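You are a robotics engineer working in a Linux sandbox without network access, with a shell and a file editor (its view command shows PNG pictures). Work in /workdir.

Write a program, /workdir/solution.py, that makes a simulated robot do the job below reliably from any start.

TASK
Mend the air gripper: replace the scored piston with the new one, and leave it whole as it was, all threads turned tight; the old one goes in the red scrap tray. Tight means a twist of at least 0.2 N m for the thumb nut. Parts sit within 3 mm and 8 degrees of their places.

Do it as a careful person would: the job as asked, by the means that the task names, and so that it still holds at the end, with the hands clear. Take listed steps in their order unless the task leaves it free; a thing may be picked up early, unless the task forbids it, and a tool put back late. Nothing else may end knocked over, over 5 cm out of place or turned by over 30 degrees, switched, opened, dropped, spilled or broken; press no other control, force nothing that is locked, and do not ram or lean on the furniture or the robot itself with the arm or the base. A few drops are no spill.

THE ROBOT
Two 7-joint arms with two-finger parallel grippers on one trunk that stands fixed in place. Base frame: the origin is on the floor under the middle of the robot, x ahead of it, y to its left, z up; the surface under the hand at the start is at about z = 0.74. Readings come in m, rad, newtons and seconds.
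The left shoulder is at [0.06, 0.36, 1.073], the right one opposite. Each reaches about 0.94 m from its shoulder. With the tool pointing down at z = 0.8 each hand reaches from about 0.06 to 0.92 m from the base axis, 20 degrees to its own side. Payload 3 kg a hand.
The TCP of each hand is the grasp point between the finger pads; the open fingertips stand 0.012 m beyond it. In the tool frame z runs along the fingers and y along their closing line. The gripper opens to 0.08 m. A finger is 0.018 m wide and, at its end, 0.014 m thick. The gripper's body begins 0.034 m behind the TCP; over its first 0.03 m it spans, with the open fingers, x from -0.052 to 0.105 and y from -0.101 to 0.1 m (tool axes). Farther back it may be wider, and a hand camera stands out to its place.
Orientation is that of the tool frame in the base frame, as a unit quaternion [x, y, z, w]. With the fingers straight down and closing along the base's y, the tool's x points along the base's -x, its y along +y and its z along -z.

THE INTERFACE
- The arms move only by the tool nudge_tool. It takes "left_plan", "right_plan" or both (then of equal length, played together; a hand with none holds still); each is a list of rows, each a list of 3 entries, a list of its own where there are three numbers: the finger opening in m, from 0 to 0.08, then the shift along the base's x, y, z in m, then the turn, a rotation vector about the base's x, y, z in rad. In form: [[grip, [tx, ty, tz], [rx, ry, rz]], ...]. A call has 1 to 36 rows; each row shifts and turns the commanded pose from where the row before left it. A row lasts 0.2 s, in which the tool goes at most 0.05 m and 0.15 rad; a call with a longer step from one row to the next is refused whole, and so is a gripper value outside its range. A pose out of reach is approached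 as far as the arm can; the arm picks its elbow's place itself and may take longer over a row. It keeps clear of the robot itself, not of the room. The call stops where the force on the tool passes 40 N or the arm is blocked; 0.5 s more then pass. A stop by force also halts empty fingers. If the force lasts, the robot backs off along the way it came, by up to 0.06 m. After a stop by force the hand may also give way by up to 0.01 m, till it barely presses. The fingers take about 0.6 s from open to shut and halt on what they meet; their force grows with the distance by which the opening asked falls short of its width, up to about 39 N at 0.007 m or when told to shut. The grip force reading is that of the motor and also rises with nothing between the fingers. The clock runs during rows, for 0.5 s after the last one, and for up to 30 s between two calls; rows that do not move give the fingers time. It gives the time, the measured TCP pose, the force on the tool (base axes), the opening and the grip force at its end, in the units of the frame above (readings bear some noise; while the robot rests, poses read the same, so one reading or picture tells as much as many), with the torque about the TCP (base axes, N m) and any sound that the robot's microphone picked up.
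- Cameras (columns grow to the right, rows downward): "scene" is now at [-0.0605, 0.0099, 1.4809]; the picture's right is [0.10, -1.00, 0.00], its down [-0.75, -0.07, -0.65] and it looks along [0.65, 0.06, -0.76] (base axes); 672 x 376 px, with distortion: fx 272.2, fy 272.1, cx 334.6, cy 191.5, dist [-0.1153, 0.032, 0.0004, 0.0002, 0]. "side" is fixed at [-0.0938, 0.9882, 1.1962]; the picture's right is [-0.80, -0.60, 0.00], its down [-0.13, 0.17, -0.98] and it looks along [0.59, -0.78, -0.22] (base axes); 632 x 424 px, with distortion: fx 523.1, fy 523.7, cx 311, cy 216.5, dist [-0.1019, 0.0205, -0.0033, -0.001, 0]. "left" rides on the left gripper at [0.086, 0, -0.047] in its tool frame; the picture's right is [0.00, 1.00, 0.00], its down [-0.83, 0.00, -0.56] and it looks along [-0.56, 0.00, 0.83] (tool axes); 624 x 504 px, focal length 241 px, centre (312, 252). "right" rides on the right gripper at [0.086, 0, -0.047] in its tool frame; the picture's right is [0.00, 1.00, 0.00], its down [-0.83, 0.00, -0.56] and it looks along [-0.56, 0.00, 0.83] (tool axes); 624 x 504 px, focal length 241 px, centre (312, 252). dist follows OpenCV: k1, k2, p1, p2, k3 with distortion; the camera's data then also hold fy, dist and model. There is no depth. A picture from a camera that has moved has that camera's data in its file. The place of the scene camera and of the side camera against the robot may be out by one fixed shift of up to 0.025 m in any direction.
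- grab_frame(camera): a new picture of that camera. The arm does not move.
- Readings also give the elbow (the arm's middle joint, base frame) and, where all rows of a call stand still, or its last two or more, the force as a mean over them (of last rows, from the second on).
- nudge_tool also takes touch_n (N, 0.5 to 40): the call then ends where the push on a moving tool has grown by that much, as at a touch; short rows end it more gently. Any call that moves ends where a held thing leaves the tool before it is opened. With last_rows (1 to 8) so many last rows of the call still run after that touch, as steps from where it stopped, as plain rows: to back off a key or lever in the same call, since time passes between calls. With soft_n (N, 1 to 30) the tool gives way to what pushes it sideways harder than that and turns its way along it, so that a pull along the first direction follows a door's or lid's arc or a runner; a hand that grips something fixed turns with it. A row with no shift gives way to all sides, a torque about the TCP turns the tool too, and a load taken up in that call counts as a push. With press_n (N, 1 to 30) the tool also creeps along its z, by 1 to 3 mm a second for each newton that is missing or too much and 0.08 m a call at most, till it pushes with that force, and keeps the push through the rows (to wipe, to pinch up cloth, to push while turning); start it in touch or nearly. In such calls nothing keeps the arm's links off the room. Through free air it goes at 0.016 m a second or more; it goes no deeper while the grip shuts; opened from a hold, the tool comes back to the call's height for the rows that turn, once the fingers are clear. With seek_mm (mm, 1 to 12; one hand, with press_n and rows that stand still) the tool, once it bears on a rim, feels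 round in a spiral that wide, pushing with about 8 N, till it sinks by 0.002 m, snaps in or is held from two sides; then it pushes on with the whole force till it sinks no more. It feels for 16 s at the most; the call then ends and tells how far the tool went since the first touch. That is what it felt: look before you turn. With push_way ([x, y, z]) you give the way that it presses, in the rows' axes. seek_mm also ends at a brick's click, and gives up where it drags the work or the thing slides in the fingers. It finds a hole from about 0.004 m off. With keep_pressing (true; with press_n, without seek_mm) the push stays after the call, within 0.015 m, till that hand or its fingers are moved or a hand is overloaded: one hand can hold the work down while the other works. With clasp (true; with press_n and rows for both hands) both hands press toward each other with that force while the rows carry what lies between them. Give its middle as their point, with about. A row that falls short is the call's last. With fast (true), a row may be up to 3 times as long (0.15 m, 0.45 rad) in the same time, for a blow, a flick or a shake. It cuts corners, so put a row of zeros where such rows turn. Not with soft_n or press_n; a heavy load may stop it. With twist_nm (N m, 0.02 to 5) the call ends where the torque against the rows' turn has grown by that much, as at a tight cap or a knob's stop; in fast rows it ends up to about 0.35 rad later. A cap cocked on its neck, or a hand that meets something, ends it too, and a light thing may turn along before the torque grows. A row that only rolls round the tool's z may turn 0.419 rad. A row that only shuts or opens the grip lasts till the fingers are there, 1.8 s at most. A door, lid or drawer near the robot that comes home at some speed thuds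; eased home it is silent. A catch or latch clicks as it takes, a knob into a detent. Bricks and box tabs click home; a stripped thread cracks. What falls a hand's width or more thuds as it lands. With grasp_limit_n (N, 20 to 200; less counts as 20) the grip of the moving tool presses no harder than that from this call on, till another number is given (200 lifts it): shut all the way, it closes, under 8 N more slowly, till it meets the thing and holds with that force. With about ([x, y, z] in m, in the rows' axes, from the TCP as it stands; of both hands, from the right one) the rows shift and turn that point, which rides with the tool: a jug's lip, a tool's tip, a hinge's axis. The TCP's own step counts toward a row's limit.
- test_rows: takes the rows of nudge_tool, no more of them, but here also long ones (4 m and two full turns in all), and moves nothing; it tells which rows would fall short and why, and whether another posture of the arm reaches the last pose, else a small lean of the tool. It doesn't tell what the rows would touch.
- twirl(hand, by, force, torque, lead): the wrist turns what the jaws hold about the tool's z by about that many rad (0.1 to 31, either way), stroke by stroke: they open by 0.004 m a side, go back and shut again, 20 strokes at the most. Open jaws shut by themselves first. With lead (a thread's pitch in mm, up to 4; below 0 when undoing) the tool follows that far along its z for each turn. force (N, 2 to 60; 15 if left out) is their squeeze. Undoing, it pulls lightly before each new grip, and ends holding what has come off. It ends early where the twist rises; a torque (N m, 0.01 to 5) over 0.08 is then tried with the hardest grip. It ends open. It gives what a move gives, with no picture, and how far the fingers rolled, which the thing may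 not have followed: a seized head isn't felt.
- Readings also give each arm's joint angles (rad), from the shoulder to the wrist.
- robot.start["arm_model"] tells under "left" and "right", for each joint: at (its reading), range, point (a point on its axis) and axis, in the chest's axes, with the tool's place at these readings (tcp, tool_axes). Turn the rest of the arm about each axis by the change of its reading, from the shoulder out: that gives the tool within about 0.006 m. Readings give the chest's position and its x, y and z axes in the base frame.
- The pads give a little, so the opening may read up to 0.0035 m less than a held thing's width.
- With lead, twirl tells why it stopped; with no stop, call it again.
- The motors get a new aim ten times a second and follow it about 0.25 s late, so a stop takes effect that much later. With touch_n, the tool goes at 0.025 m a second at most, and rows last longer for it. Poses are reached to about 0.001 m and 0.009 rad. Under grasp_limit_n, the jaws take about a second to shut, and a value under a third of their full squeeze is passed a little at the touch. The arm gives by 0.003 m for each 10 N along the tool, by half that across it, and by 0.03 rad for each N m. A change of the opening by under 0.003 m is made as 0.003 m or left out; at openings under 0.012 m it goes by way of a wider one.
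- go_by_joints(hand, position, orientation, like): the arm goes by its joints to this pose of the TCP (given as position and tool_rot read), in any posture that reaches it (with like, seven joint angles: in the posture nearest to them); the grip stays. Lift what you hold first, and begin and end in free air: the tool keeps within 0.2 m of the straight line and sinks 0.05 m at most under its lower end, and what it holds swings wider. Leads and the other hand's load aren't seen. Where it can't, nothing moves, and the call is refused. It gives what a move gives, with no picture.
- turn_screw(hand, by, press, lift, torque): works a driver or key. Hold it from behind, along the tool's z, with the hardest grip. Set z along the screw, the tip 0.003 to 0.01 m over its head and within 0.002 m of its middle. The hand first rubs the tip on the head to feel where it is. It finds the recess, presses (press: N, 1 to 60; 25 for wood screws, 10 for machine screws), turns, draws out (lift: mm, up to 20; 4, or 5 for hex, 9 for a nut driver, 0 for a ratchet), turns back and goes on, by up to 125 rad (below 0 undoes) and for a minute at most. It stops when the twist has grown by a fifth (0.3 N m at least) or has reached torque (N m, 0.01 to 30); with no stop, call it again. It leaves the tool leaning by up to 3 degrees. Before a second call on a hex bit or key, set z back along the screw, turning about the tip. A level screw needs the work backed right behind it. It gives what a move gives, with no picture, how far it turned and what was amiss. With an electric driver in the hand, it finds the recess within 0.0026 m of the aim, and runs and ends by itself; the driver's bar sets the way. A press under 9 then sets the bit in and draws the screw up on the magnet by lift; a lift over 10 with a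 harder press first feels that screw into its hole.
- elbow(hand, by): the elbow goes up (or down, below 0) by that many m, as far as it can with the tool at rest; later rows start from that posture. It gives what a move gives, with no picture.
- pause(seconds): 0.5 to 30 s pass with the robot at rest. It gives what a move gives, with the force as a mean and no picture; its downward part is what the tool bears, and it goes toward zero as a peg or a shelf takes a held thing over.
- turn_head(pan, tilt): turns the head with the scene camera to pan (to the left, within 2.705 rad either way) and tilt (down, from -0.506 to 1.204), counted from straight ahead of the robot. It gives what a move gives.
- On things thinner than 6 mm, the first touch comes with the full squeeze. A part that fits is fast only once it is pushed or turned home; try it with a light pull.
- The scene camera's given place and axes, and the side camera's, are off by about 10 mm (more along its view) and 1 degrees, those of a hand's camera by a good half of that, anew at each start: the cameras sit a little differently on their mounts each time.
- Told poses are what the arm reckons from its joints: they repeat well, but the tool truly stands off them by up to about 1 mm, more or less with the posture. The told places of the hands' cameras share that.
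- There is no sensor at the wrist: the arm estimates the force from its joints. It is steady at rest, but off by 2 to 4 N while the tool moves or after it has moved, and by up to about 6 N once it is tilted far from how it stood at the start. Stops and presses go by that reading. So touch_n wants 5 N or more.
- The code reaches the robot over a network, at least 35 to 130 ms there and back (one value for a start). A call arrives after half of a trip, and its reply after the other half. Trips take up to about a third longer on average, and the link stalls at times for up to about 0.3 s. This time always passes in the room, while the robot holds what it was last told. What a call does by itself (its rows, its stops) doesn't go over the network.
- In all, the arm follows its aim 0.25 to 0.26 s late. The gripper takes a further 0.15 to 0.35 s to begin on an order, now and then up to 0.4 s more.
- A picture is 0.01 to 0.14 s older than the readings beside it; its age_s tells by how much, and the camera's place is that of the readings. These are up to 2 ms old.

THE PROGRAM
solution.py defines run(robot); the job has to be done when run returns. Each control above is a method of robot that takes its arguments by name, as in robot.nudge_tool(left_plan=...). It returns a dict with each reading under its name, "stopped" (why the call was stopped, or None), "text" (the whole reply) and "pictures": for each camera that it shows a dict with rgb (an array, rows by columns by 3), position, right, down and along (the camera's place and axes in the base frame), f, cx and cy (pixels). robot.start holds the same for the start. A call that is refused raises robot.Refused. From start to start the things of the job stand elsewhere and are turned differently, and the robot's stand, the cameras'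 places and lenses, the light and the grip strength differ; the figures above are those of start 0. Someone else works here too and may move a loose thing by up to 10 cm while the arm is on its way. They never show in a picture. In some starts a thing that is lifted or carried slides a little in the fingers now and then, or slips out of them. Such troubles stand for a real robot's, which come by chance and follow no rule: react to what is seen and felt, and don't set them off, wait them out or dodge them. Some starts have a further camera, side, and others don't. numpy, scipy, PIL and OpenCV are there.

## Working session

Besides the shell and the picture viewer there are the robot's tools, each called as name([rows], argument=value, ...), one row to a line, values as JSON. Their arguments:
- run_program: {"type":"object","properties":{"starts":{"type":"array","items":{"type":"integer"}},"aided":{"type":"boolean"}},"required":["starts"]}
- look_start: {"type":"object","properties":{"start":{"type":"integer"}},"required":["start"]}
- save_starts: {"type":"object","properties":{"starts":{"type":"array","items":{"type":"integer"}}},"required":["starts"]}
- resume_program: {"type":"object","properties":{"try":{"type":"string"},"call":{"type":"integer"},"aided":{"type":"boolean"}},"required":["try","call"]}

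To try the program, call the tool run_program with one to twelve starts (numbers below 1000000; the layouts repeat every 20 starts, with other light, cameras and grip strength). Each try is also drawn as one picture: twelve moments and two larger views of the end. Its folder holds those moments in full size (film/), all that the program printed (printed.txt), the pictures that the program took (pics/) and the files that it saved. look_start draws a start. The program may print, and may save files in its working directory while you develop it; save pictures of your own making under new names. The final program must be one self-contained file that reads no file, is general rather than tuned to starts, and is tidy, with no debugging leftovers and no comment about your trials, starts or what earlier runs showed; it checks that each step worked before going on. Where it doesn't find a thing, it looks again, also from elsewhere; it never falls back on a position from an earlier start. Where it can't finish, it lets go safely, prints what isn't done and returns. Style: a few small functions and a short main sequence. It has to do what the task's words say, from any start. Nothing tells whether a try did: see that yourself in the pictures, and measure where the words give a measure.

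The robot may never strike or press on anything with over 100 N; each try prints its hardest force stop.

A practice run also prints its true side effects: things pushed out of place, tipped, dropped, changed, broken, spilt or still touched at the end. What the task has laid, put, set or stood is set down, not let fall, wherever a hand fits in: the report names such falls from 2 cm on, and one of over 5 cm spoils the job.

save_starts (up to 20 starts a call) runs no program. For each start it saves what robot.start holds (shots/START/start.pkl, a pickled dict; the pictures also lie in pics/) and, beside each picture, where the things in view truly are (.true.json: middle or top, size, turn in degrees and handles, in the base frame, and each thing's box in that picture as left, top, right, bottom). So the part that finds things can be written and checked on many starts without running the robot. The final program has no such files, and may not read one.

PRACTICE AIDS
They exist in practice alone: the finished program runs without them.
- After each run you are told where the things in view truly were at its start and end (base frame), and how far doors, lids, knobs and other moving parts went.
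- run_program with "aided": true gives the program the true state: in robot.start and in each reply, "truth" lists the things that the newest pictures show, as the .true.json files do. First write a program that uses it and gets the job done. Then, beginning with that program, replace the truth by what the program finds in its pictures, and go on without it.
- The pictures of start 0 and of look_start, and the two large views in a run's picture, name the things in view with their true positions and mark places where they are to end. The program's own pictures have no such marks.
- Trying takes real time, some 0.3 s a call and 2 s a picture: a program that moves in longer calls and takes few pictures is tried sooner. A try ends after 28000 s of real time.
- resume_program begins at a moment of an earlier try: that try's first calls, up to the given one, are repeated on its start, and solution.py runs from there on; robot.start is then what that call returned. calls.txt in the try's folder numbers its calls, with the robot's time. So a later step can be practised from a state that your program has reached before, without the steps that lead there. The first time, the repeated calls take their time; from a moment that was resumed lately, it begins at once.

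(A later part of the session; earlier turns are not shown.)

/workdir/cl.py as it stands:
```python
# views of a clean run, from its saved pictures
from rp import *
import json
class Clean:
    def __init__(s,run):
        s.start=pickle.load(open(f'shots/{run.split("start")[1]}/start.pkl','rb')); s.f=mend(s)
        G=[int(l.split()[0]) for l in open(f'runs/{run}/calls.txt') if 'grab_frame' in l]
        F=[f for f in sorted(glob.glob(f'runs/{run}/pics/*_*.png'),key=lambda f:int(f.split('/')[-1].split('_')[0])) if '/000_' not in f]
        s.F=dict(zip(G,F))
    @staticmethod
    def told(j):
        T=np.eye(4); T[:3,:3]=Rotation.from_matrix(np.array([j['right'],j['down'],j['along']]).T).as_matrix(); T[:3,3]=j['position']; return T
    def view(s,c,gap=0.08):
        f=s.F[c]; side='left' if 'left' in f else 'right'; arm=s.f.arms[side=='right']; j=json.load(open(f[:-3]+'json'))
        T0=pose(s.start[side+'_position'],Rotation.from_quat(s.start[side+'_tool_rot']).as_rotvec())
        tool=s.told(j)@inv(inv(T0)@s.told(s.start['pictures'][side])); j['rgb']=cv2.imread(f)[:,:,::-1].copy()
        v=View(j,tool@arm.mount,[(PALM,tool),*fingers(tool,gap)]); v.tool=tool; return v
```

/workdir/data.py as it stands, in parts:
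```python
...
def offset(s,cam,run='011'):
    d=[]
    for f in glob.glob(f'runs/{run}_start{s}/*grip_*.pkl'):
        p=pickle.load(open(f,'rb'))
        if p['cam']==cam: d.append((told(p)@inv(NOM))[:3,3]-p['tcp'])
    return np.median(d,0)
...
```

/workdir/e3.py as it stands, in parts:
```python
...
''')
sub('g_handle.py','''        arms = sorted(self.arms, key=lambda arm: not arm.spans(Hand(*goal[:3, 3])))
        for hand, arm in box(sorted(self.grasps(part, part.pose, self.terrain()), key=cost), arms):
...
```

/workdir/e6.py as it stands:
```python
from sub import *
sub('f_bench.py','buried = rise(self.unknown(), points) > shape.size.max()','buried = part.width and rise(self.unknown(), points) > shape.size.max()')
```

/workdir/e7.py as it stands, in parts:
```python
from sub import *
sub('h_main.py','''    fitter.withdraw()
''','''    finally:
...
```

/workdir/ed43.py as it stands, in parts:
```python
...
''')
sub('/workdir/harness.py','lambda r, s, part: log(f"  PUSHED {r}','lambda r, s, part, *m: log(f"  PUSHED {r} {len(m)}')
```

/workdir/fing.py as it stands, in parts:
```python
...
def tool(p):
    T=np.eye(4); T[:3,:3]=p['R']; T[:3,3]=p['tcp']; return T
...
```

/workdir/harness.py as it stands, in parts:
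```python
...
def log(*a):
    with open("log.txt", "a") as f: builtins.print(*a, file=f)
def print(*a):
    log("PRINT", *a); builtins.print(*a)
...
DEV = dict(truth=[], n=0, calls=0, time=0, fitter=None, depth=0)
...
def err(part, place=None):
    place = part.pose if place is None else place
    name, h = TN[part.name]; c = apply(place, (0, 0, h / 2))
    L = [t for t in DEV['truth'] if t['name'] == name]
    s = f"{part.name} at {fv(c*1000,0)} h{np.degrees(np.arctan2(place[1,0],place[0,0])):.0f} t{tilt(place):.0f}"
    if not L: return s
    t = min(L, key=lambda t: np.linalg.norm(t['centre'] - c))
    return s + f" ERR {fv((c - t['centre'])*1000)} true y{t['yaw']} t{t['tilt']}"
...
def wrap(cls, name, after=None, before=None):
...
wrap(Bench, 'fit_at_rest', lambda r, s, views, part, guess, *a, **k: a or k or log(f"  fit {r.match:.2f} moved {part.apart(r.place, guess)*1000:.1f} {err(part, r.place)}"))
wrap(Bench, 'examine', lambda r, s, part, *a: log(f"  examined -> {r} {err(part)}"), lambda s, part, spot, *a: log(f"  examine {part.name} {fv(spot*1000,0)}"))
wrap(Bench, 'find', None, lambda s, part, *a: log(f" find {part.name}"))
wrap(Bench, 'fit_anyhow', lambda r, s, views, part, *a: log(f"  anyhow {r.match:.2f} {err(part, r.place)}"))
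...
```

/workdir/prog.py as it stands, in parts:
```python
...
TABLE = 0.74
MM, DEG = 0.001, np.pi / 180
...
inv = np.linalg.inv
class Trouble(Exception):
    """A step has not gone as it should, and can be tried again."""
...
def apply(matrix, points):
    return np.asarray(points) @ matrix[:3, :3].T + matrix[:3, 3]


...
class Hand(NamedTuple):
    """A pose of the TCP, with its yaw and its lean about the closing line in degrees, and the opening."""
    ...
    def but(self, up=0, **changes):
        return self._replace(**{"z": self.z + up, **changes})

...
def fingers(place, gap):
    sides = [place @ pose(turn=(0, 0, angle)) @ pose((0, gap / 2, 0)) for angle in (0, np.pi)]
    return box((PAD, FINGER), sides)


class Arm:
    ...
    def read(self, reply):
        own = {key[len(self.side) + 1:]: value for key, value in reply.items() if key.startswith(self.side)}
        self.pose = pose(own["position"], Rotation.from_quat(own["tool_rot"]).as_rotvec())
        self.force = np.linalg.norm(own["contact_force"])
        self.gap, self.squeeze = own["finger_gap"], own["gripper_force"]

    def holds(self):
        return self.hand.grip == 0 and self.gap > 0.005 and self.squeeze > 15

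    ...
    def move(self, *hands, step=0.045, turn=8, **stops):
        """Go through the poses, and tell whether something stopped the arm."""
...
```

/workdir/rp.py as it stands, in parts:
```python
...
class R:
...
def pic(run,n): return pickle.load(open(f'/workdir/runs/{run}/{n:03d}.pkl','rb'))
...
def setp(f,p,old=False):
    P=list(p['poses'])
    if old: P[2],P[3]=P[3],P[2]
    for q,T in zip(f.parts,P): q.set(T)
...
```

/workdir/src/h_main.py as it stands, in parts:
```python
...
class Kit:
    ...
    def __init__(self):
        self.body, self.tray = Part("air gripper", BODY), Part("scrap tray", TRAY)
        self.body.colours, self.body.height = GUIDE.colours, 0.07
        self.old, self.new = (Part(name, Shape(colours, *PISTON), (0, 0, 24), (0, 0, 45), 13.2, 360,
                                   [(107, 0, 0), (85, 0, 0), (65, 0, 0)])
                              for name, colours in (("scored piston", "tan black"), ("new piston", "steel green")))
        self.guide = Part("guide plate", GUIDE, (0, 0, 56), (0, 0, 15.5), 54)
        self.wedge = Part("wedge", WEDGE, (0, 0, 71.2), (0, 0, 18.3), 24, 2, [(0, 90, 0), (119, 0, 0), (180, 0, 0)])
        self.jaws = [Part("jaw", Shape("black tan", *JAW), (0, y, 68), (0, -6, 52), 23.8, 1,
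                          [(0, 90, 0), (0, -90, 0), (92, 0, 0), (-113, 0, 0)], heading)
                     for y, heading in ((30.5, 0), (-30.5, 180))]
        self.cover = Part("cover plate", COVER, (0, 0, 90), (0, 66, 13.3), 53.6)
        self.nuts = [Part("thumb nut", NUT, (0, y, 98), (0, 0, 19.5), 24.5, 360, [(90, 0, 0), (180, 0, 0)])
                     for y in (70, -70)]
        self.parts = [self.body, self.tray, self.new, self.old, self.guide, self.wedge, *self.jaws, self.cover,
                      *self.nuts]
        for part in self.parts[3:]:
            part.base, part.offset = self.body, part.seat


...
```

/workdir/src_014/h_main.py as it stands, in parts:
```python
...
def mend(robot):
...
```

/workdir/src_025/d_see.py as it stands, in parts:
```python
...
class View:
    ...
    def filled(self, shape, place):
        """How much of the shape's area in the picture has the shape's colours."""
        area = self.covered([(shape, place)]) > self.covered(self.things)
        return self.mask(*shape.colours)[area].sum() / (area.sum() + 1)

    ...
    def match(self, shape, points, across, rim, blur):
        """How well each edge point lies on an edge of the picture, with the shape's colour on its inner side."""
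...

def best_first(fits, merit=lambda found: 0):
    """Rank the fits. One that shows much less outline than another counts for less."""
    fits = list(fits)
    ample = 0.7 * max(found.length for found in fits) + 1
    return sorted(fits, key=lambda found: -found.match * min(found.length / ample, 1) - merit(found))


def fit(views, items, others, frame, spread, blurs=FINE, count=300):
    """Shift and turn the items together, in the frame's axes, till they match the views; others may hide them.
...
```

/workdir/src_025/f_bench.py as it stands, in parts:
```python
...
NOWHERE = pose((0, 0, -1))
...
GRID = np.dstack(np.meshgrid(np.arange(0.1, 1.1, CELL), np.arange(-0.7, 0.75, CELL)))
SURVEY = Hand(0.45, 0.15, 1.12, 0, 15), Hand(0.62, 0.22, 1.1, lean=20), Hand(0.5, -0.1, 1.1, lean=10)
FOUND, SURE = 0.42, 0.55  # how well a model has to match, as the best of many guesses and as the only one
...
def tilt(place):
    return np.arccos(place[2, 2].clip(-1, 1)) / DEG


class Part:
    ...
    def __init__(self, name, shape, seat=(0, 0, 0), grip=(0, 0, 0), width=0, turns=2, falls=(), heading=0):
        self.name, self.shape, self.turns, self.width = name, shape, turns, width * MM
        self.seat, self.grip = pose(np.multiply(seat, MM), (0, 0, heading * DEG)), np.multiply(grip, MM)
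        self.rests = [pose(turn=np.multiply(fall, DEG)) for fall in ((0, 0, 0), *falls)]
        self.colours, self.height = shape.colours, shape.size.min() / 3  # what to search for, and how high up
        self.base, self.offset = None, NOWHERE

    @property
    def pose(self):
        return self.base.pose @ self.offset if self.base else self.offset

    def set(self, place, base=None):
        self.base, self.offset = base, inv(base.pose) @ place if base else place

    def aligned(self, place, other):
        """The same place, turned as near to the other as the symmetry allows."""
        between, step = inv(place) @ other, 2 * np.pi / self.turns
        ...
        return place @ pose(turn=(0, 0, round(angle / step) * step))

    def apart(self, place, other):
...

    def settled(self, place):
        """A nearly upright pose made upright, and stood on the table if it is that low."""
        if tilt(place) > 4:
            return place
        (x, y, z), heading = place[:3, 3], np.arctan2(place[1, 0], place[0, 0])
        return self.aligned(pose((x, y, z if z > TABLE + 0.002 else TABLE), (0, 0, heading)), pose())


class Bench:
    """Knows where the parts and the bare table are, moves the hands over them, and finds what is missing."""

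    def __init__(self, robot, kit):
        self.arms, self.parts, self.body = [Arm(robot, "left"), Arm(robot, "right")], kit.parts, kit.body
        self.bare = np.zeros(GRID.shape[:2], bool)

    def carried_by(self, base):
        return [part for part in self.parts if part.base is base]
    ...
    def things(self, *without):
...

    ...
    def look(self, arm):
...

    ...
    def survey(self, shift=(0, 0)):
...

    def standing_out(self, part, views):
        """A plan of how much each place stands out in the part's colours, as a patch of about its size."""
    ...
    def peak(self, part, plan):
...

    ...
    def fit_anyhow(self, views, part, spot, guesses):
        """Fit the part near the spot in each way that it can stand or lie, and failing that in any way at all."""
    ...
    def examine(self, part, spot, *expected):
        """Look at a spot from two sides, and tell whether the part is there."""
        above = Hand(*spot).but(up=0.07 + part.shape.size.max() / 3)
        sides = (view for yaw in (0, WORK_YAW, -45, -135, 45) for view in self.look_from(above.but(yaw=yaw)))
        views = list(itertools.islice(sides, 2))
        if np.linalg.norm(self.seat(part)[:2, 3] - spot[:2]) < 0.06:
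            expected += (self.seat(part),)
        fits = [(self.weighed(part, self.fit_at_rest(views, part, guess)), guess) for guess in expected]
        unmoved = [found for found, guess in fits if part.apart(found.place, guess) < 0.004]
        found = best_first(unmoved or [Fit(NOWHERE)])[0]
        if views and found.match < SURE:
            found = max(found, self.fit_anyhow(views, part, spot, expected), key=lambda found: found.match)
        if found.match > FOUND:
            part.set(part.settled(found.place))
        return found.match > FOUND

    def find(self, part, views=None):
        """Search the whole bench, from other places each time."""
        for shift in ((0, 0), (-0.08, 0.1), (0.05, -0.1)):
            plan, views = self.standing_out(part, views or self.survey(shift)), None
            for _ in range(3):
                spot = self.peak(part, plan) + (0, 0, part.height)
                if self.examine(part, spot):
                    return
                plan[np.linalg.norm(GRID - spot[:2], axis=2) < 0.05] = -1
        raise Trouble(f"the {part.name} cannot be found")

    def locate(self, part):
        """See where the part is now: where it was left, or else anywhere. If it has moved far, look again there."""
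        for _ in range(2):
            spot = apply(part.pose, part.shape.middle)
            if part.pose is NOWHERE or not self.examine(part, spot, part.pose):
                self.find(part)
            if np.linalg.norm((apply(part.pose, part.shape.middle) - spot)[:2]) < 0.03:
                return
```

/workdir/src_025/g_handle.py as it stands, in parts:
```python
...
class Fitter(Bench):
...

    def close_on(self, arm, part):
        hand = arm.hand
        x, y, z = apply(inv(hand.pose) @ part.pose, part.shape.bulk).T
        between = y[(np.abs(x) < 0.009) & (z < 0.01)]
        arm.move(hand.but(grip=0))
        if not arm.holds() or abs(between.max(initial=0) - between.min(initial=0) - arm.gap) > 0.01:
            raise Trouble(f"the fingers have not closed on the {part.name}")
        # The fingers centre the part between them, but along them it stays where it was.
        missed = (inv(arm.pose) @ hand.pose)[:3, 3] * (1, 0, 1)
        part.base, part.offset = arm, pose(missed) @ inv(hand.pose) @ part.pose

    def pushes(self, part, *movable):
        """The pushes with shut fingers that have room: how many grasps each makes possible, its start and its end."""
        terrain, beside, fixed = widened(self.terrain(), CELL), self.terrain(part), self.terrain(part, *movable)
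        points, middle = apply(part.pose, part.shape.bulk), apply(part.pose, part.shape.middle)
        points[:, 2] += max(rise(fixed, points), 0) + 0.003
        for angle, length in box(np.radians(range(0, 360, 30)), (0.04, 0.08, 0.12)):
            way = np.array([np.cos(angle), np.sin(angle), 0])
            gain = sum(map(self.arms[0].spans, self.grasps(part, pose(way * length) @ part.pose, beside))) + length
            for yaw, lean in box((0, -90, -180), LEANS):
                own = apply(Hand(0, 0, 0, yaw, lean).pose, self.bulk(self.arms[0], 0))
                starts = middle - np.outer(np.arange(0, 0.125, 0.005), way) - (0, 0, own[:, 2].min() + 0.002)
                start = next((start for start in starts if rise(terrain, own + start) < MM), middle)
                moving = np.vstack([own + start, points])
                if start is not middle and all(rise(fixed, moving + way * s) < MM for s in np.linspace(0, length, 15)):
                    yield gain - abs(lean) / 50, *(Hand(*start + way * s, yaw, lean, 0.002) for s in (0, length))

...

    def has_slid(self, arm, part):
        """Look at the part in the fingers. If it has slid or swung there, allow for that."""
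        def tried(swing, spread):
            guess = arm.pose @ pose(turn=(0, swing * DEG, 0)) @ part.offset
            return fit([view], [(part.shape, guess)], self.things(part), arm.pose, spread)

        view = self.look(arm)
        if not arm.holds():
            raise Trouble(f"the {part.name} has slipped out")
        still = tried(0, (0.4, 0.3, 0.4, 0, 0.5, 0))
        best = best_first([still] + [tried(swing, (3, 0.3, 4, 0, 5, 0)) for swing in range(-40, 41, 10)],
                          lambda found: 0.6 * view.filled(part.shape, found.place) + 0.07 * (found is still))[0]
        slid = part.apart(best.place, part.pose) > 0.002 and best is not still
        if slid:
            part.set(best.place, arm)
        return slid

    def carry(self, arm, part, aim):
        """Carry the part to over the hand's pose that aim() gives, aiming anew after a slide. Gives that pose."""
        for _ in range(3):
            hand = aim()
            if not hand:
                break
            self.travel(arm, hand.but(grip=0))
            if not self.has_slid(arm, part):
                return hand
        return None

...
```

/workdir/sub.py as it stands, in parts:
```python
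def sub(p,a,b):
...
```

```bash
cd /workdir; cat > e8.py <<'E'
from sub import *
sub('f_bench.py','''"""Look at a spot from two sides, and tell whether the part is there."""''','''"""Look at a spot from two sides. Gives the best fit of the part there."""''')
s=open('src/f_bench.py').read(); i=s.index('        if views and found.match < SURE:')
open('src/f_bench.py','w').write(s[:i]+'''        if views and found.match < SURE:
            return better(found, self.fit_anyhow(views, part, spot, expected))
        return found

    def sightings(self, part, views):
        """Examine the place where the part was left, and then the whole bench, from other places each time."""
        if part.pose is not NOWHERE:
            yield self.examine(part, apply(part.pose, part.shape.middle), part.pose)
        for shift in ((0, 0), (-0.08, 0.1), (0.05, -0.1)):
            plan, views = self.standing_out(part, views or self.survey(shift)), None
            for _ in range(3):
                spot = self.peak(part, plan) + (0, 0, part.height)
                yield self.examine(part, spot)
                plan[np.linalg.norm(GRID - spot[:2], axis=2) < 0.05] = -1

    def find(self, part, views=None):
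        """A weak match in a new place counts only if a few more looks show nothing better."""
        for count, best in enumerate(itertools.accumulate(self.sightings(part, views), better)):
            if best.match > (SURE if count < 3 and part.apart(best.place, part.pose) > 0.004 else FOUND):
                return part.set(part.settled(best.place))
        raise Trouble(f"the {part.name} cannot be found")

    def locate(self, part):
        """See where the part is now. If it has moved far, look again there."""
        before = part.pose
        self.find(part)
        if np.linalg.norm(apply(part.pose - before, part.shape.middle)[:2]) > 0.03:
            self.find(part)
''')
sub('d_see.py','''def best_first(fits''','''def better(one, other):
    return one if one.match >= other.match else other


def best_first(fits''')
sub('f_bench.py','''        self.base, self.offset = None, NOWHERE
''','''        self.base, self.offset, self.reversible = None, NOWHERE, False
''')
between('f_bench.py','    def settled(self, place):','class Bench','''    def settled(self, place):
        """The plainest of the poses that look alike: upright if it nearly is, and on the table if it is that low."""
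        if self.reversible and tilt(place) > 90:
            place = place @ pose(2 * self.shape.middle, (0, np.pi, 0))
        if tilt(place) < 4:
            (x, y, z), heading = place[:3, 3], np.arctan2(place[1, 0], place[0, 0])
            place = pose((x, y, z if z > TABLE + 0.002 else TABLE), (0, 0, heading))
        return self.aligned(place, pose())


''')
sub('h_main.py','''        self.nuts = [Part''','''        self.cover.reversible = True
        self.nuts = [Part''')
between('g_handle.py','    def has_slid(self','    def carry(self','''    def seen_in_hand(self, arm, part, moves):
        """Look at the part in the fingers. Gives its pose, which is unchanged unless one of the moves fits better."""
        def tried(move, spread):
            return fit([view], [(part.shape, arm.pose @ move @ part.offset)], self.things(part), arm.pose, spread)

        view = self.look(arm)
        if not arm.holds():
            raise Trouble(f"the {part.name} has slipped out")
        still = tried(pose(), (0.4, 0.3, 0.4, 0, 0.5, 0))
        best = best_first([still] + [tried(move, (3, 0.3, 4, 0, 5, 0)) for move in moves],
                          lambda found: 0.6 * view.filled(part.shape, found.place) + 0.07 * (found is still))[0]
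        return part.pose if best is still else best.place

    def has_slid(self, arm, part):
        """Tell whether the part has slid or swung in the fingers, and allow for that."""
        place = self.seen_in_hand(arm, part, [pose(turn=(0, swing * DEG, 0)) for swing in range(-40, 41, 10)])
        slid = part.apart(place, part.pose) > 0.002
        if slid:
            part.set(place, arm)
        return slid

''')
between('g_handle.py','    def close_on(self','    def pushes(self','''    def close_on(self, arm, part):
        hand, loose = arm.hand, not part.base
        x, y, z = apply(inv(hand.pose) @ part.pose, part.shape.bulk).T
        between = y[(np.abs(x) < 0.009) & (z < 0.01)]
        arm.move(hand.but(grip=0))
        if not arm.holds() or abs(between.max(initial=0) - between.min(initial=0) - arm.gap) > 0.01:
            raise Trouble(f"the fingers have not closed on the {part.name}")
        # The fingers centre the part between them, but along them it stays where it was.
        missed = (inv(arm.pose) @ hand.pose)[:3, 3] * (1, 0, 1)
        part.base, part.offset = arm, pose(missed) @ inv(hand.pose) @ part.pose
        if loose and part.shape.size[1] > 0.1:  # a long part feels the same wherever it is held
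            shifts = [pose(part.offset[:3, 1] * length) for length in np.arange(-0.1, 0.11, 0.01)]
            if part.apart(self.seen_in_hand(arm, part, shifts), part.pose) > 0.008:
                self.failed.clear()
                raise Trouble(f"the {part.name} has been moved")

''')
sub('/workdir/harness.py','''log(f"  examined -> {r} {err(part)}")''','''log(f"  examined -> {r.match:.2f} {err(part, r.place)}")''')
sub('/workdir/harness.py','''wrap(Bench, 'find', None, lambda s, part, *a: log(f" find {part.name}"))''','''wrap(Bench, 'find', lambda r, s, part, *a: log(f" found {err(part)}"))
wrap(Bench, 'survey', None, lambda s, *a: log(" SURVEY"))
wrap(Fitter, 'seen_in_hand', lambda r, s, arm, part, m: len(m) > 9 and log(f"  CLOSED {DEV['fits'][-22]:.2f} vs {max(DEV['fits'][-21:][:9] + DEV['fits'][-9:]):.2f} by {part.apart(r, part.pose)*1000:.1f} {err(part)}"))''')
E
python3 e8.py; python3 build.py harness.py; cat > t44.py <<'E'
# the check for a long part that was moved, on recorded in-hand pictures
import sys,re
from cl import *
from multiprocessing import Pool
cv2.setNumThreads(1)
def check(f,part,v,tool,place):
    a=f.arms[0]; a.pose=tool; a.holds=lambda:True; f.look=lambda arm:v; part.set(place,a)
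    return part.apart(f.seen_in_hand(a,part,[pose(part.offset[:3,1]*l) for l in np.arange(-0.1,0.11,0.01)]),part.pose)*1000
def job(run):
    f=mend(R(0)); res=[]
    for l in open(f'runs/{run}/log.txt'):
        if l.startswith('   pic'): n=int(l.split()[1])
        m=re.match(r'  hold ok (\S+) vs \S+ by \S+ (cover plate|guide plate) at',l)
        if m:
            p=pic(run,n); setp(f,p); part=[q for q in f.parts if q.name==m[2]][0]; v=view(p); P=part.pose
            res.append((m[2][:5],m[1],n,round(check(f,part,v,p['tool'],P)),[round(check(f,part,v,p['tool'],P@pose((0,d,0)))) for d in (-0.08,-0.03,0.015)]))
    return run,res
c=Clean('025_start110'); f=c.f; f.body.set(pose((0.57,0.1,TABLE))); v=c.view(558,0.054); cov=f.parts[8]; t=time.time()
print('110:',check(f,cov,v,v.tool,v.tool@inv(Hand(0,0.066,0.0133).pose)),time.time()-t)
with Pool(2) as P:
    for r in P.imap(job,sys.argv[1:]): print(*r,flush=True)
E
timeout 570 python3 t44.py $(cd runs; ls -d 024_* 022_start6[2-9])
```

```text
1047 lines; longest 119
110: 88.97699259646056 2.7122437953948975
022_start62 [('cover', '1.31', 23, 0, [79, 29, 16]), ('guide', '1.10', 55, 2, [80, 30, 15]), ('cover', '1.43', 127, 0, [79, 29, 16])]
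022_start63 [('cover', '1.27', 21, 0, [79, 29, 16]), ('guide', '1.13', 40, 0, [80, 30, 15]), ('guide', '1.16', 59, 0, [80, 30, 15]), ('cover', '1.23', 79, 0, [80, 30, 15])]
022_start64 [('cover', '1.33', 22, 0, [79, 29, 16]), ('guide', '1.16', 42, 0, [81, 31, 14]), ('guide', '1.18', 66, 0, [81, 31, 14]), ('cover', '0.78', 126, 57, [106, 87, 42]), ('cover', '1.39', 138, 0, [80, 30, 15])]
022_start65 [('cover', '1.31', 30, 0, [79, 29, 15]), ('guide', '1.15', 50, 0, [80, 30, 15]), ('guide', '1.17', 81, 0, [80, 30, 15]), ('cover', '1.32', 101, 0, [79, 30, 15])]
022_start66 [('cover', '1.30', 23, 0, [80, 30, 15]), ('guide', '0.79', 44, 6, [74, 0, 15]), ('guide', '0.91', 63, 0, [80, 30, 15]), ('cover', '1.22', 91, 0, [79, 29, 16])]
022_start67 [('cover', '1.36', 35, 0, [79, 29, 15]), ('guide', '1.08', 55, 0, [80, 30, 15]), ('guide', '1.11', 74, 0, [80, 30, 15])]
022_start68 [('guide', '1.07', 41, 0, [80, 30, 16])]
022_start69 [('cover', '1.37', 24, 0, [79, 29, 16]), ('guide', '1.04', 44, 0, [79, 30, 16]), ('cover', '1.35', 87, 0, [79, 29, 16])]
024_start73 [('cover', '1.36', 28, 0, [80, 30, 15]), ('guide', '0.75', 69, 53, [105, 82, 39]), ('guide', '1.13', 88, 0, [81, 31, 14]), ('cover', '1.39', 120, 0, [79, 29, 16])]
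024_start74 [('cover', '1.35', 22, 0, [79, 30, 15]), ('guide', '1.10', 47, 0, [81, 31, 14])]
024_start75 [('cover', '1.31', 30, 0, [80, 29, 15]), ('guide', '0.92', 83, 0, [80, 30, 16])]
024_start76 [('guide', '1.09', 72, 0, [80, 30, 15]), ('guide', '1.15', 97, 0, [80, 30, 15]), ('cover', '1.33', 129, 0, [79, 29, 16])]
024_start77 [('cover', '1.40', 22, 0, [78, 29, 16]), ('guide', '1.17', 105, 0, [80, 30, 15]), ('guide', '0.71', 140, 0, [76, 27, 21])]
024_start78 [('guide', '1.08', 92, 0, [80, 30, 15]), ('guide', '1.11', 111, 0, [80, 30, 15]), ('cover', '1.36', 225, 0, [79, 29, 16])]
024_start79 [('cover', '1.35', 22, 0, [79, 30, 15]), ('guide', '1.27', 42, 0, [80, 30, 15]), ('guide', '1.29', 69, 0, [80, 30, 15]), ('cover', '1.32', 99, 0, [79, 29, 16])]
024_start80 [('cover', '1.34', 23, 0, [80, 30, 15]), ('guide', '1.21', 43, 0, [80, 30, 15]), ('guide', '1.24', 71, 0, [80, 30, 15]), ('cover', '1.38', 129, 0, [79, 29, 16])]
024_start81 [('cover', '1.33', 22, 0, [79, 28, 16]), ('guide', '1.26', 42, 0, [80, 30, 15]), ('guide', '1.28', 67, 0, [80, 30, 15]), ('cover', '1.37', 132, 0, [79, 29, 16])]
024_start87 [('guide', '0.87', 42, 0, [80, 30, 15]), ('guide', '0.86', 61, 0, [80, 30, 15]), ('cover', '1.30', 180, 0, [78, 28, 17])]
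024_start88 [('cover', '1.33', 22, 0, [79, 30, 16]), ('guide', '1.04', 47, 0, [78, 30, 16]), ('guide', '1.12', 94, 0, [79, 29, 15]), ('cover', '1.30', 131, 0, [80, 31, 15])]
024_start91 [('guide', '1.13', 75, 0, [81, 31, 14]), ('guide', '1.19', 99, 0, [81, 31, 14]), ('cover', '1.37', 139, 0, [80, 30, 15])]
```

```bash
cd /workdir; wc -l src/*.py; cat src/a_head.py src/b_geom.py src/c_shapes.py
```

```text
   28 src/a_head.py
   75 src/b_geom.py
   22 src/c_shapes.py
  135 src/d_see.py
  123 src/e_arm.py
  245 src/f_bench.py
  359 src/g_handle.py
   59 src/h_main.py
 1046 total
"""Mend the air gripper: take it apart, change the piston and build it up again.

Every part has a model of a few convex pieces. The models are fitted to the hand cameras' pictures to find the
parts, in the fingers too, and make the height map by which grasps, routes and places to put things are chosen.
"""
import contextlib
import itertools
from typing import NamedTuple

import cv2
import numpy as np
from scipy.spatial import ConvexHull, distance
from scipy.spatial.transform import Rotation

TABLE = 0.74
MM, DEG = 0.001, np.pi / 180
RANDOM = np.random.default_rng(0)
inv = np.linalg.inv


class Trouble(Exception):
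    """A step has not gone as it should, and can be tried again."""


class Stuck(Exception):
    """Trying again has not helped."""


# ---------------------------------------------------------------- models

def pose(place=(0, 0, 0), turn=(0, 0, 0)):
    matrix = np.eye(4)
    matrix[:3, :3], matrix[:3, 3] = Rotation.from_rotvec(turn).as_matrix(), place
    return matrix


def apply(matrix, points):
    return np.asarray(points) @ matrix[:3, :3].T + matrix[:3, 3]


def turn_of(matrix):
    return Rotation.from_matrix(matrix[:3, :3]).as_rotvec()


def prism(xs, outline):
    return [(x, y, z) for x in xs for y, z in outline]


def box(*spans):
    return list(itertools.product(*spans))


def lathe(*outline, y=0):
    angles = np.linspace(0, 2 * np.pi, 10 + int(outline[0][0] / 2) * 2, endpoint=False)
    return [(radius * np.cos(a), y + radius * np.sin(a), z) for a in angles for radius, z in outline]


def twice(*pieces):
    return [np.multiply(piece, (sign, sign, 1)) for piece in pieces for sign in (1, -1)]


class Shape:
    """Convex pieces, given by their corners in mm, with points along their edges and throughout their bulk."""

    def __init__(self, colours, *pieces):
        self.colours = tuple(colours.split())
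        self.pieces = [np.array(piece) * MM for piece in pieces]
        hulls = [ConvexHull(piece) for piece in self.pieces]
        planes = [np.unique(hull.equations.round(6), axis=0) for hull in hulls]
        self.planes, self.firsts = np.vstack(planes), np.cumsum([0] + [len(p) for p in planes[:-1]])
        edges = np.array([sample for hull in hulls for sample in self.edge_samples(hull)])
        at, _, one, other = edges.transpose(1, 0, 2)
        joints = [self.contains(at + 0.1 * MM * (a * one + b * other)) for a, b in ((1, -1), (-1, 1), (1, 1))]
        self.edges = edges[~np.any(joints, axis=0)].transpose(1, 0, 2)
        low, high = at.min(0), at.max(0)
        grid = np.array(box(*(np.arange(a + MM, b, 6 * MM) for a, b in zip(low, high))))
        self.bulk = np.vstack([grid[self.contains(grid)], self.edges[0, ::2], *self.pieces])
        self.middle, self.size = (low + high) / 2, high - low

    @staticmethod
    def edge_samples(hull):
        """Point, direction and the two faces' normals, every 2 mm along the edges."""
        for face, k in box(range(len(hull.simplices)), range(3)):
            one, other = hull.equations[[face, hull.neighbors[face, k]], :3]
            if hull.neighbors[face, k] > face and one @ other < 0.999:
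                a, b = hull.points[np.delete(hull.simplices[face], k)]
                count = int(np.linalg.norm(b - a) / (2 * MM)) + 1
                yield from ((a + (b - a) * (i + 0.5) / count, (b - a) / count, one, other) for i in range(count))

    def heights(self, points):
        return points @ self.planes[:, :3].T + self.planes[:, 3]

    def contains(self, points):
        return (np.maximum.reduceat(self.heights(points), self.firsts, axis=1) < 0).any(1)

    def hides(self, eye, points):
        a, b = self.heights(eye) + 0.2 * MM, self.heights(points) + 0.2 * MM
        cut = np.clip(a / (a - b + 1e-12), 0, 1)
        enter = np.maximum.reduceat(np.where(a > 0, np.where(b > 0, 1, cut), 0), self.firsts, axis=1)
        leave = np.minimum.reduceat(np.where(b > 0, cut, 1), self.firsts, axis=1)
        return (enter < leave).any(1)


BODY = Shape("steel black", box((-50, 50), (-115.3, 115.3), (0, 10)), box((-27, 27), (-84.6, 84.6), (10, 56)),
             lathe((20.6, 24), (20.6, 56.15)), *twice(lathe((4, 56), (4, 106.5), (2.2, 110), y=70)),
             box((-42, -27), (30, 40), (25, 35)), box((-42, -27), (-40, -30), (25, 35)))
GUIDE = Shape("orange", box((-26.7, 26.7), (-85.2, 85.2), (0, 12)),
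              *twice(box((13.6, 26.7), (-56.3, 56.3), (12, 19.8)), box((-26.7, 26.7), (56.3, 85.2), (12, 34))))
COVER = Shape("steel", *twice(box((13.4, 27), (-40.3, 40.3), (0.3, 8.3)), box((-27, 27), (40.3, 85.2), (0.3, 8.3))))
NUT = Shape("brass", lathe((8.8, 0.2), (8.8, 8.5)), lathe((12.7, 8.5), (12.7, 21.1)), lathe((4.5, 0), (4.5, 21.3)))
WEDGE = Shape("brass", prism((-12, 12), [(-18.1, 0), (18.1, 0), (9, 16.7), (-9, 16.7)]), lathe((5.5, 0), (5.5, 16.9)))
JAW = (prism((-12, 12), [(-9.4, 0), (19.4, 0), (19.4, 21), (-19.6, 21)]),
       prism((-12, 12), [(-14.5, 21), (0.4, 21), (0.4, 64), (-4.5, 78), (-14.5, 78)]),
       box((-11.3, 11.3), (-17.3, -14.5), (51, 75.7)))
PISTON = (lathe((19.5, 0.2), (19.5, 12.4), (18.2, 14)), lathe((20, 5), (20, 10.6)),
          lathe((6.9, 14), (6.9, 46.8), (5, 48.7)), lathe((5, 48.7), (5, 58.9), (3.8, 60.2)))
TRAY = Shape("red", box((-57, 57), (-72, 72), (0, 4)),
             *twice(box((57, 60), (-75, 75), (0, 35)), box((-57, 57), (72, 75), (0, 35))))
PAD = Shape("black", box((-8.6, 8.6), (0, 9.6), (-5.7, 9.7)))
FINGER = Shape("steel", box((-8.6, 8.6), (9.6, 14.7), (-5.7, 9.9)), box((-9.8, 9.8), (12, 26.4), (-37, -23.4)),
               prism((-9.8, 9.8), [(8.5, -5.7), (15.2, -5.7), (26.4, -23.4), (17.6, -23.4)]))
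PALM = Shape("steel", box((-20, 20), (-101, 101), (-100, -36)))
HOUSING = Shape("steel", box((-27, 27), (-101, 101), (-100, -34)), box((-52, 105), (-45, 45), (-100, -50)),
                box((-55, 55), (-55, 55), (-160, -100)),
                [(x, y, z) for y in (-25, 25) for x, z in ((74, -50), (95, -34), (105, -34), (105, -50))])
```

```bash
cd /workdir; cat src/d_see.py src/e_arm.py
```

```text
# ---------------------------------------------------------------- seeing

# The logarithms of red over green, of blue over green and of green, each less that of the table.
COLOURS = {"table": (0, 0, -0.1), "steel": (0.21, 0.11, 0.2), "black": (0.13, 0.03, -1), "brass": (0.33, -0.55, 0),
           "orange": (0.75, -0.45, 0), "red": (0.95, 0.1, -0.7), "tan": (0.42, -0.12, 0), "blue": (-0.5, 0.35, 0),
           "green": (-0.35, -0.22, -0.3)}
FINE = 3, 3, 1.5, 1.5, 0.7, 0.7, 0.7, 0.7


def smooth(image, blur):
    return cv2.GaussianBlur(image.astype(np.float32), (0, 0), blur)


def slopes(image, blur):
    image = smooth(image, blur) * (blur + 0.7)
    return cv2.Sobel(image, -1, 1, 0, scale=0.3), cv2.Sobel(image, -1, 0, 1, scale=0.3)


def sample(image, pixels):
    return cv2.remap(image, pixels.astype(np.float32), None, cv2.INTER_LINEAR)


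class View:
    """A picture, the camera's pose, and the things that are known to stand in it, as (shape, pose)."""

    def __init__(self, picture, camera, things):
        self.rgb, self.camera, self.things = picture["rgb"], camera, things
        self.focal, self.centre = picture["f"], np.array([picture["cx"], picture["cy"]])
        red, green, blue = np.log(smooth(self.rgb, 1) + 8).transpose(2, 0, 1)
        tones = np.dstack([red - green, blue - green, green])
        greenish = (red + blue - 2 * green < -0.17) & (red - green < -0.05)
        tones -= np.median(tones[greenish], axis=0) if greenish.any() else 0
        self.labels = np.argmin([(tones - np.float32(c)) ** 2 @ np.float32((1, 1, 0.06)) for c in COLOURS.values()], 0)
        self.cues = {}

    def mask(self, *colours):
        return np.isin(self.labels, [list(COLOURS).index(colour) for colour in colours]).astype(np.float32)

    def covered(self, things, colours=COLOURS):
        """Where in the picture the topmost of the things has one of the colours."""
        cover = np.zeros(self.labels.shape, np.uint8)
        for shape, place in sorted(things, key=lambda thing: apply(thing[1], thing[0].middle)[2]):
            for piece in shape.pieces:
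                corners = cv2.convexHull(np.int32(self.project(apply(place, piece))))
                cv2.fillConvexPoly(cover, corners, int(any(colour in colours for colour in shape.colours)))
        return cv2.dilate(cover, np.ones((7, 7)))

    def filled(self, shape, place):
        """How much of the shape's area in the picture has the shape's colours."""
        area = self.covered([(shape, place)]) > self.covered(self.things)
        return self.mask(*shape.colours)[area].sum() / (area.sum() + 1)

    def project(self, points):
        points = apply(inv(self.camera), points)
        return points[..., :2] / np.maximum(points[..., 2:], MM) * self.focal + self.centre

    def shows(self, points, things):
        pixels = self.project(points)
        seen = ((pixels > 3) & (pixels < np.subtract(self.labels.shape[::-1], 4))).all(1)
        for shape, place in things:
            seen[seen] = ~shape.hides(apply(inv(place), self.camera[:3, 3]), apply(inv(place), points[seen]))
        return seen

    def outline(self, shape, place, others):
        """A shape's visible edges: points, their outward normals, which lie on its silhouette, and their length."""
        at, along, one, other = shape.edges @ place[:3, :3].T
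        at = at + place[:3, 3]
        fronts = [((at - self.camera[:3, 3]) * normal).sum(1) < 0 for normal in (one, other)]
        rim = fronts[0] != fronts[1]
        pixels = self.project(at)
        across = (self.project(at + along) - pixels)[:, ::-1] * (1, -1)
        length = np.linalg.norm(across, axis=1) + 1e-9
        across *= (np.sign(((self.project(at + MM * (one + other)) - pixels) * across).sum(1)) / length)[:, None]
        keep = (rim | fronts[0] & ((one * other).sum(1) < 0.8)) & (RANDOM.random(len(at)) < length)
        keep[keep] = self.shows(at[keep], self.things + others)
        return at[keep], across[keep], rim[keep], length[keep].clip(1, 40).sum()

    def match(self, shape, points, across, rim, blur):
        """How well each edge point lies on an edge of the picture, with the shape's colour on its inner side."""
        if blur not in self.cues:
            u, v = slopes(np.sqrt(self.rgb + 4.0), blur)
            self.cues[blur] = np.dstack([(u * u).sum(2), 2 * (u * v).sum(2), (v * v).sum(2)])
        if (shape.colours, blur) not in self.cues:
            self.cues[shape.colours, blur] = np.dstack(slopes(self.mask(*shape.colours), blur))
        pixels, (u, v) = self.project(points), across.T
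        edge = np.sqrt(np.abs((sample(self.cues[blur], pixels) * np.c_[u * u, u * v, v * v]).sum(2)))
        return edge / (edge + 2.5) - 0.4 * rim * (sample(self.cues[shape.colours, blur], pixels) * across).sum(2)


class Fit(NamedTuple):
    """A model's place, how well it matches the pictures, from 0 to 1, and along how many pixels of outline."""
    place: np.ndarray
    match: float = 0
    length: float = 0


def better(one, other):
    return one if one.match >= other.match else other


def best_first(fits, merit=lambda found: 0):
    """Rank the fits. One that shows much less outline than another counts for less."""
    fits = list(fits)
    ample = 0.7 * max(found.length for found in fits) + 1
    return sorted(fits, key=lambda found: -found.match * min(found.length / ample, 1) - merit(found))


def fit(views, items, others, frame, spread, blurs=FINE, count=300):
    """Shift and turn the items together, in the frame's axes, till they match the views; others may hide them.

    The spread, in mm and degrees, says how far they may be off. Gives the fit of the first item.
    """
    spread = np.repeat((MM, DEG), 3) * spread
    tries = RANDOM.normal(size=(3 * count, 6)) * spread
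    tries[0], motion, last = 0, np.eye(4), None
    for blur in blurs:
        if blur != last:
            moved, last = [(shape, motion @ place) for shape, place in items], blur
            outlines = [(view, item[0], *view.outline(*item, moved + others)) for view in views for item in moved]
            outlines = [(view, shape, apply(inv(motion @ frame), at), *rest)
                        for view, shape, at, *rest in outlines if len(at)]
            if sum(len(outline[2]) for outline in outlines) < 15:
                return Fit(moved[0][1])
        turns = frame[:3, :3] @ Rotation.from_rotvec(tries[:, 3:]).as_matrix()
        shifts = apply(frame, tries[:, None, :3])
        match = np.hstack([view.match(shape, at @ turns.transpose(0, 2, 1) + shifts, across, rim, blur)
                           for view, shape, at, across, rim, _ in outlines]).mean(1)
        order = np.argsort(0.004 * ((tries / (spread + 1e-12)) ** 2).sum(1) - match)
        best = tries[order[:count // 12]]
        motion = frame @ pose(best[0, :3], best[0, 3:]) @ inv(frame)
        a, b, c = best[RANDOM.integers(len(best), size=(3, count))]
        tries = np.vstack([best, a + 0.6 * (b - c) + RANDOM.normal(size=(count, 6)) * spread * 0.03 * blur])
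    return Fit(motion @ items[0][1], match[order[0]], sum(outline[-1] for outline in outlines))


# ---------------------------------------------------------------- the arms

WORK_YAW = -90
PITCH, TIGHT = 1.25 * MM, 0.3  # the studs' thread, and the torque for their nuts in N m
SHOULDER, NEAR, FAR = (0.06, 0.36), 0.32, 0.79  # the wrist has to keep between these distances from the shoulder
CAMERA = pose((0.086, 0, -0.047), (0, -34.2 * DEG, 0)) @ pose(turn=(0, 0, 90 * DEG))


class Hand(NamedTuple):
    """A pose of the TCP, with its yaw and its lean about the closing line in degrees, and the opening."""
    x: float
    y: float
    z: float
    yaw: float = WORK_YAW
    lean: float = 0
    grip: float = 0.08

    @classmethod
    def at(cls, place, grip):
        yaw, lean = np.arctan2(-place[0, 1], place[1, 1]) / DEG, np.arctan2(place[2, 0], -place[2, 2]) / DEG
        return cls(*place[:3, 3], wrapped(yaw), lean, grip)

    @property
    def pose(self):
        return pose(self[:3], (0, 0, self.yaw * DEG)) @ pose(turn=(0, (180 + self.lean) * DEG, 0))

    def but(self, up=0, **changes):
        return self._replace(**{"z": self.z + up, **changes})

    def steps_to(self, goal, step, turn=8):
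        change = np.subtract(goal, self)[:5]
        count = int(0.9999 * max(np.linalg.norm(change[:3]) / step, np.hypot(*change[3:]) / turn)) + 1
        return [Hand(*(self[:5] + change * (k + 1) / count), goal.grip) for k in range(count)]


def wrapped(yaw):
    return (yaw + 225) % 360 - 225


def fingers(place, gap):
    sides = [place @ pose(turn=(0, 0, angle)) @ pose((0, gap / 2, 0)) for angle in (0, np.pi)]
    return box((PAD, FINGER), sides)


class Arm:
    def __init__(self, robot, side):
        self.robot, self.side = robot, side
        self.sign = 1 if side == "left" else -1
        self.rest, self.posture = Hand(0.35, 0.6 * self.sign, 1.1, yaw=0), list(robot.start[side + "_joint angles"])
        self.read(robot.start)
        self.aim, self.hand = self.pose, Hand.at(self.pose, min(self.gap, 0.08))
        # The fingers in the picture show how the camera really sits on its mount.
        view, own = View(robot.start["pictures"][side], CAMERA, []), [(PALM, pose()), *fingers(pose(), self.gap)]
        self.mount = inv(fit([view], own, [], pose(), (5, 5, 5, 0.3, 0.3, 0.3), (8, 8, 5, 5) + FINE).place) @ CAMERA

    def read(self, reply):
        own = {key[len(self.side) + 1:]: value for key, value in reply.items() if key.startswith(self.side)}
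        self.pose = pose(own["position"], Rotation.from_quat(own["tool_rot"]).as_rotvec())
        self.force = np.linalg.norm(own["contact_force"])
        self.gap, self.squeeze = own["finger_gap"], own["gripper_force"]

    def holds(self):
        return self.hand.grip == 0 and self.gap > 0.005 and self.squeeze > 15

    def plan(self, hands):
        poses = [self.aim] + [hand.pose for hand in hands]
        return {self.side + "_plan": [[float(hand.grip), (b - a)[:3, 3].tolist(), turn_of(b @ inv(a)).tolist()]
                                      for hand, a, b in zip(hands, poses, poses[1:])]}

    def move(self, *hands, step=0.045, turn=8, **stops):
        """Go through the poses, and tell whether something stopped the arm."""
        path = [self.hand]
        for hand in hands:
            path += path[-1].steps_to(hand, step, turn)
        while len(path) > 1:
            rows, path = path[:36], path[35:]
            reply = self.robot.nudge_tool(**self.plan(rows), **stops)
            self.read(reply)
            self.hand, self.aim = rows[-1], rows[-1].pose
            shift, turn = (self.pose - self.aim)[:3, 3], turn_of(self.pose @ inv(self.aim))
            if reply["stopped"] or np.linalg.norm(shift) > 0.015 or np.linalg.norm(turn) > 0.1:
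                self.hand, self.aim = Hand.at(self.pose, 0 if self.squeeze > 15 else rows[-1].grip), self.pose
                return True
            if self.force < 5:  # the robot's commanded pose drifts, so keep track of it while nothing pushes
                self.aim = pose(turn=turn - 0.7 * turn.clip(-0.01, 0.01)) @ self.aim
                self.aim[:3, 3] = self.pose[:3, 3] - 0.7 * shift.clip(-MM, MM)
        return False

    def seek(self):
        """Feel round for the way down, pressing lightly."""
        still = {self.side + "_plan": [[0, [0, 0, 0], [0, 0, 0]]] * 2}
        self.read(self.robot.nudge_tool(**still, press_n=8, seek_mm=3, push_way=[0, 0, -1]))
        self.hand, self.aim = Hand.at(self.pose, 0), self.pose

    def twirl(self):
        """Do up what the fingers hold by a quarter turn, and tell whether it has stood up to the torque."""
        reply = self.robot.twirl(hand=self.side, by=1.6, force=60, torque=TIGHT, lead=PITCH / MM)
        self.read(reply)
        self.hand, self.aim = Hand.at(self.pose, self.gap), self.pose
        return "torque asked" in (reply["stopped"] or "")

    def unwind(self):
        """Bring the arm, which has to be in free air, to its rest in the posture that it began with."""
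        turn = Rotation.from_matrix(self.rest.pose[:3, :3]).as_quat().tolist()
        with contextlib.suppress(self.robot.Refused):
            self.read(self.robot.go_by_joints(hand=self.side, position=list(self.rest[:3]), orientation=turn,
                                              like=self.posture))
        self.hand, self.aim = Hand.at(self.pose, self.hand.grip), self.pose

    def spans(self, hand, spare=0):
        wrist = apply(hand.pose, (0, 0, -0.2))[:2] * (1, self.sign)
        return NEAR + spare < np.linalg.norm(wrist - SHOULDER) < FAR - spare and -200 < hand.yaw * self.sign < 95

    def reaches(self, hand):
        rows = [Hand(*np.add(self.hand, hand) / 2), hand]
        return "every row is in reach" in self.robot.test_rows(**self.plan(rows))["text"]

    def look(self):
        self.read(self.robot.pause(seconds=0.5))
        picture = self.robot.grab_frame(camera=self.side)["pictures"][self.side]
        return View(picture, self.pose @ self.mount, [(PALM, self.pose), *fingers(self.pose, self.gap)])
```

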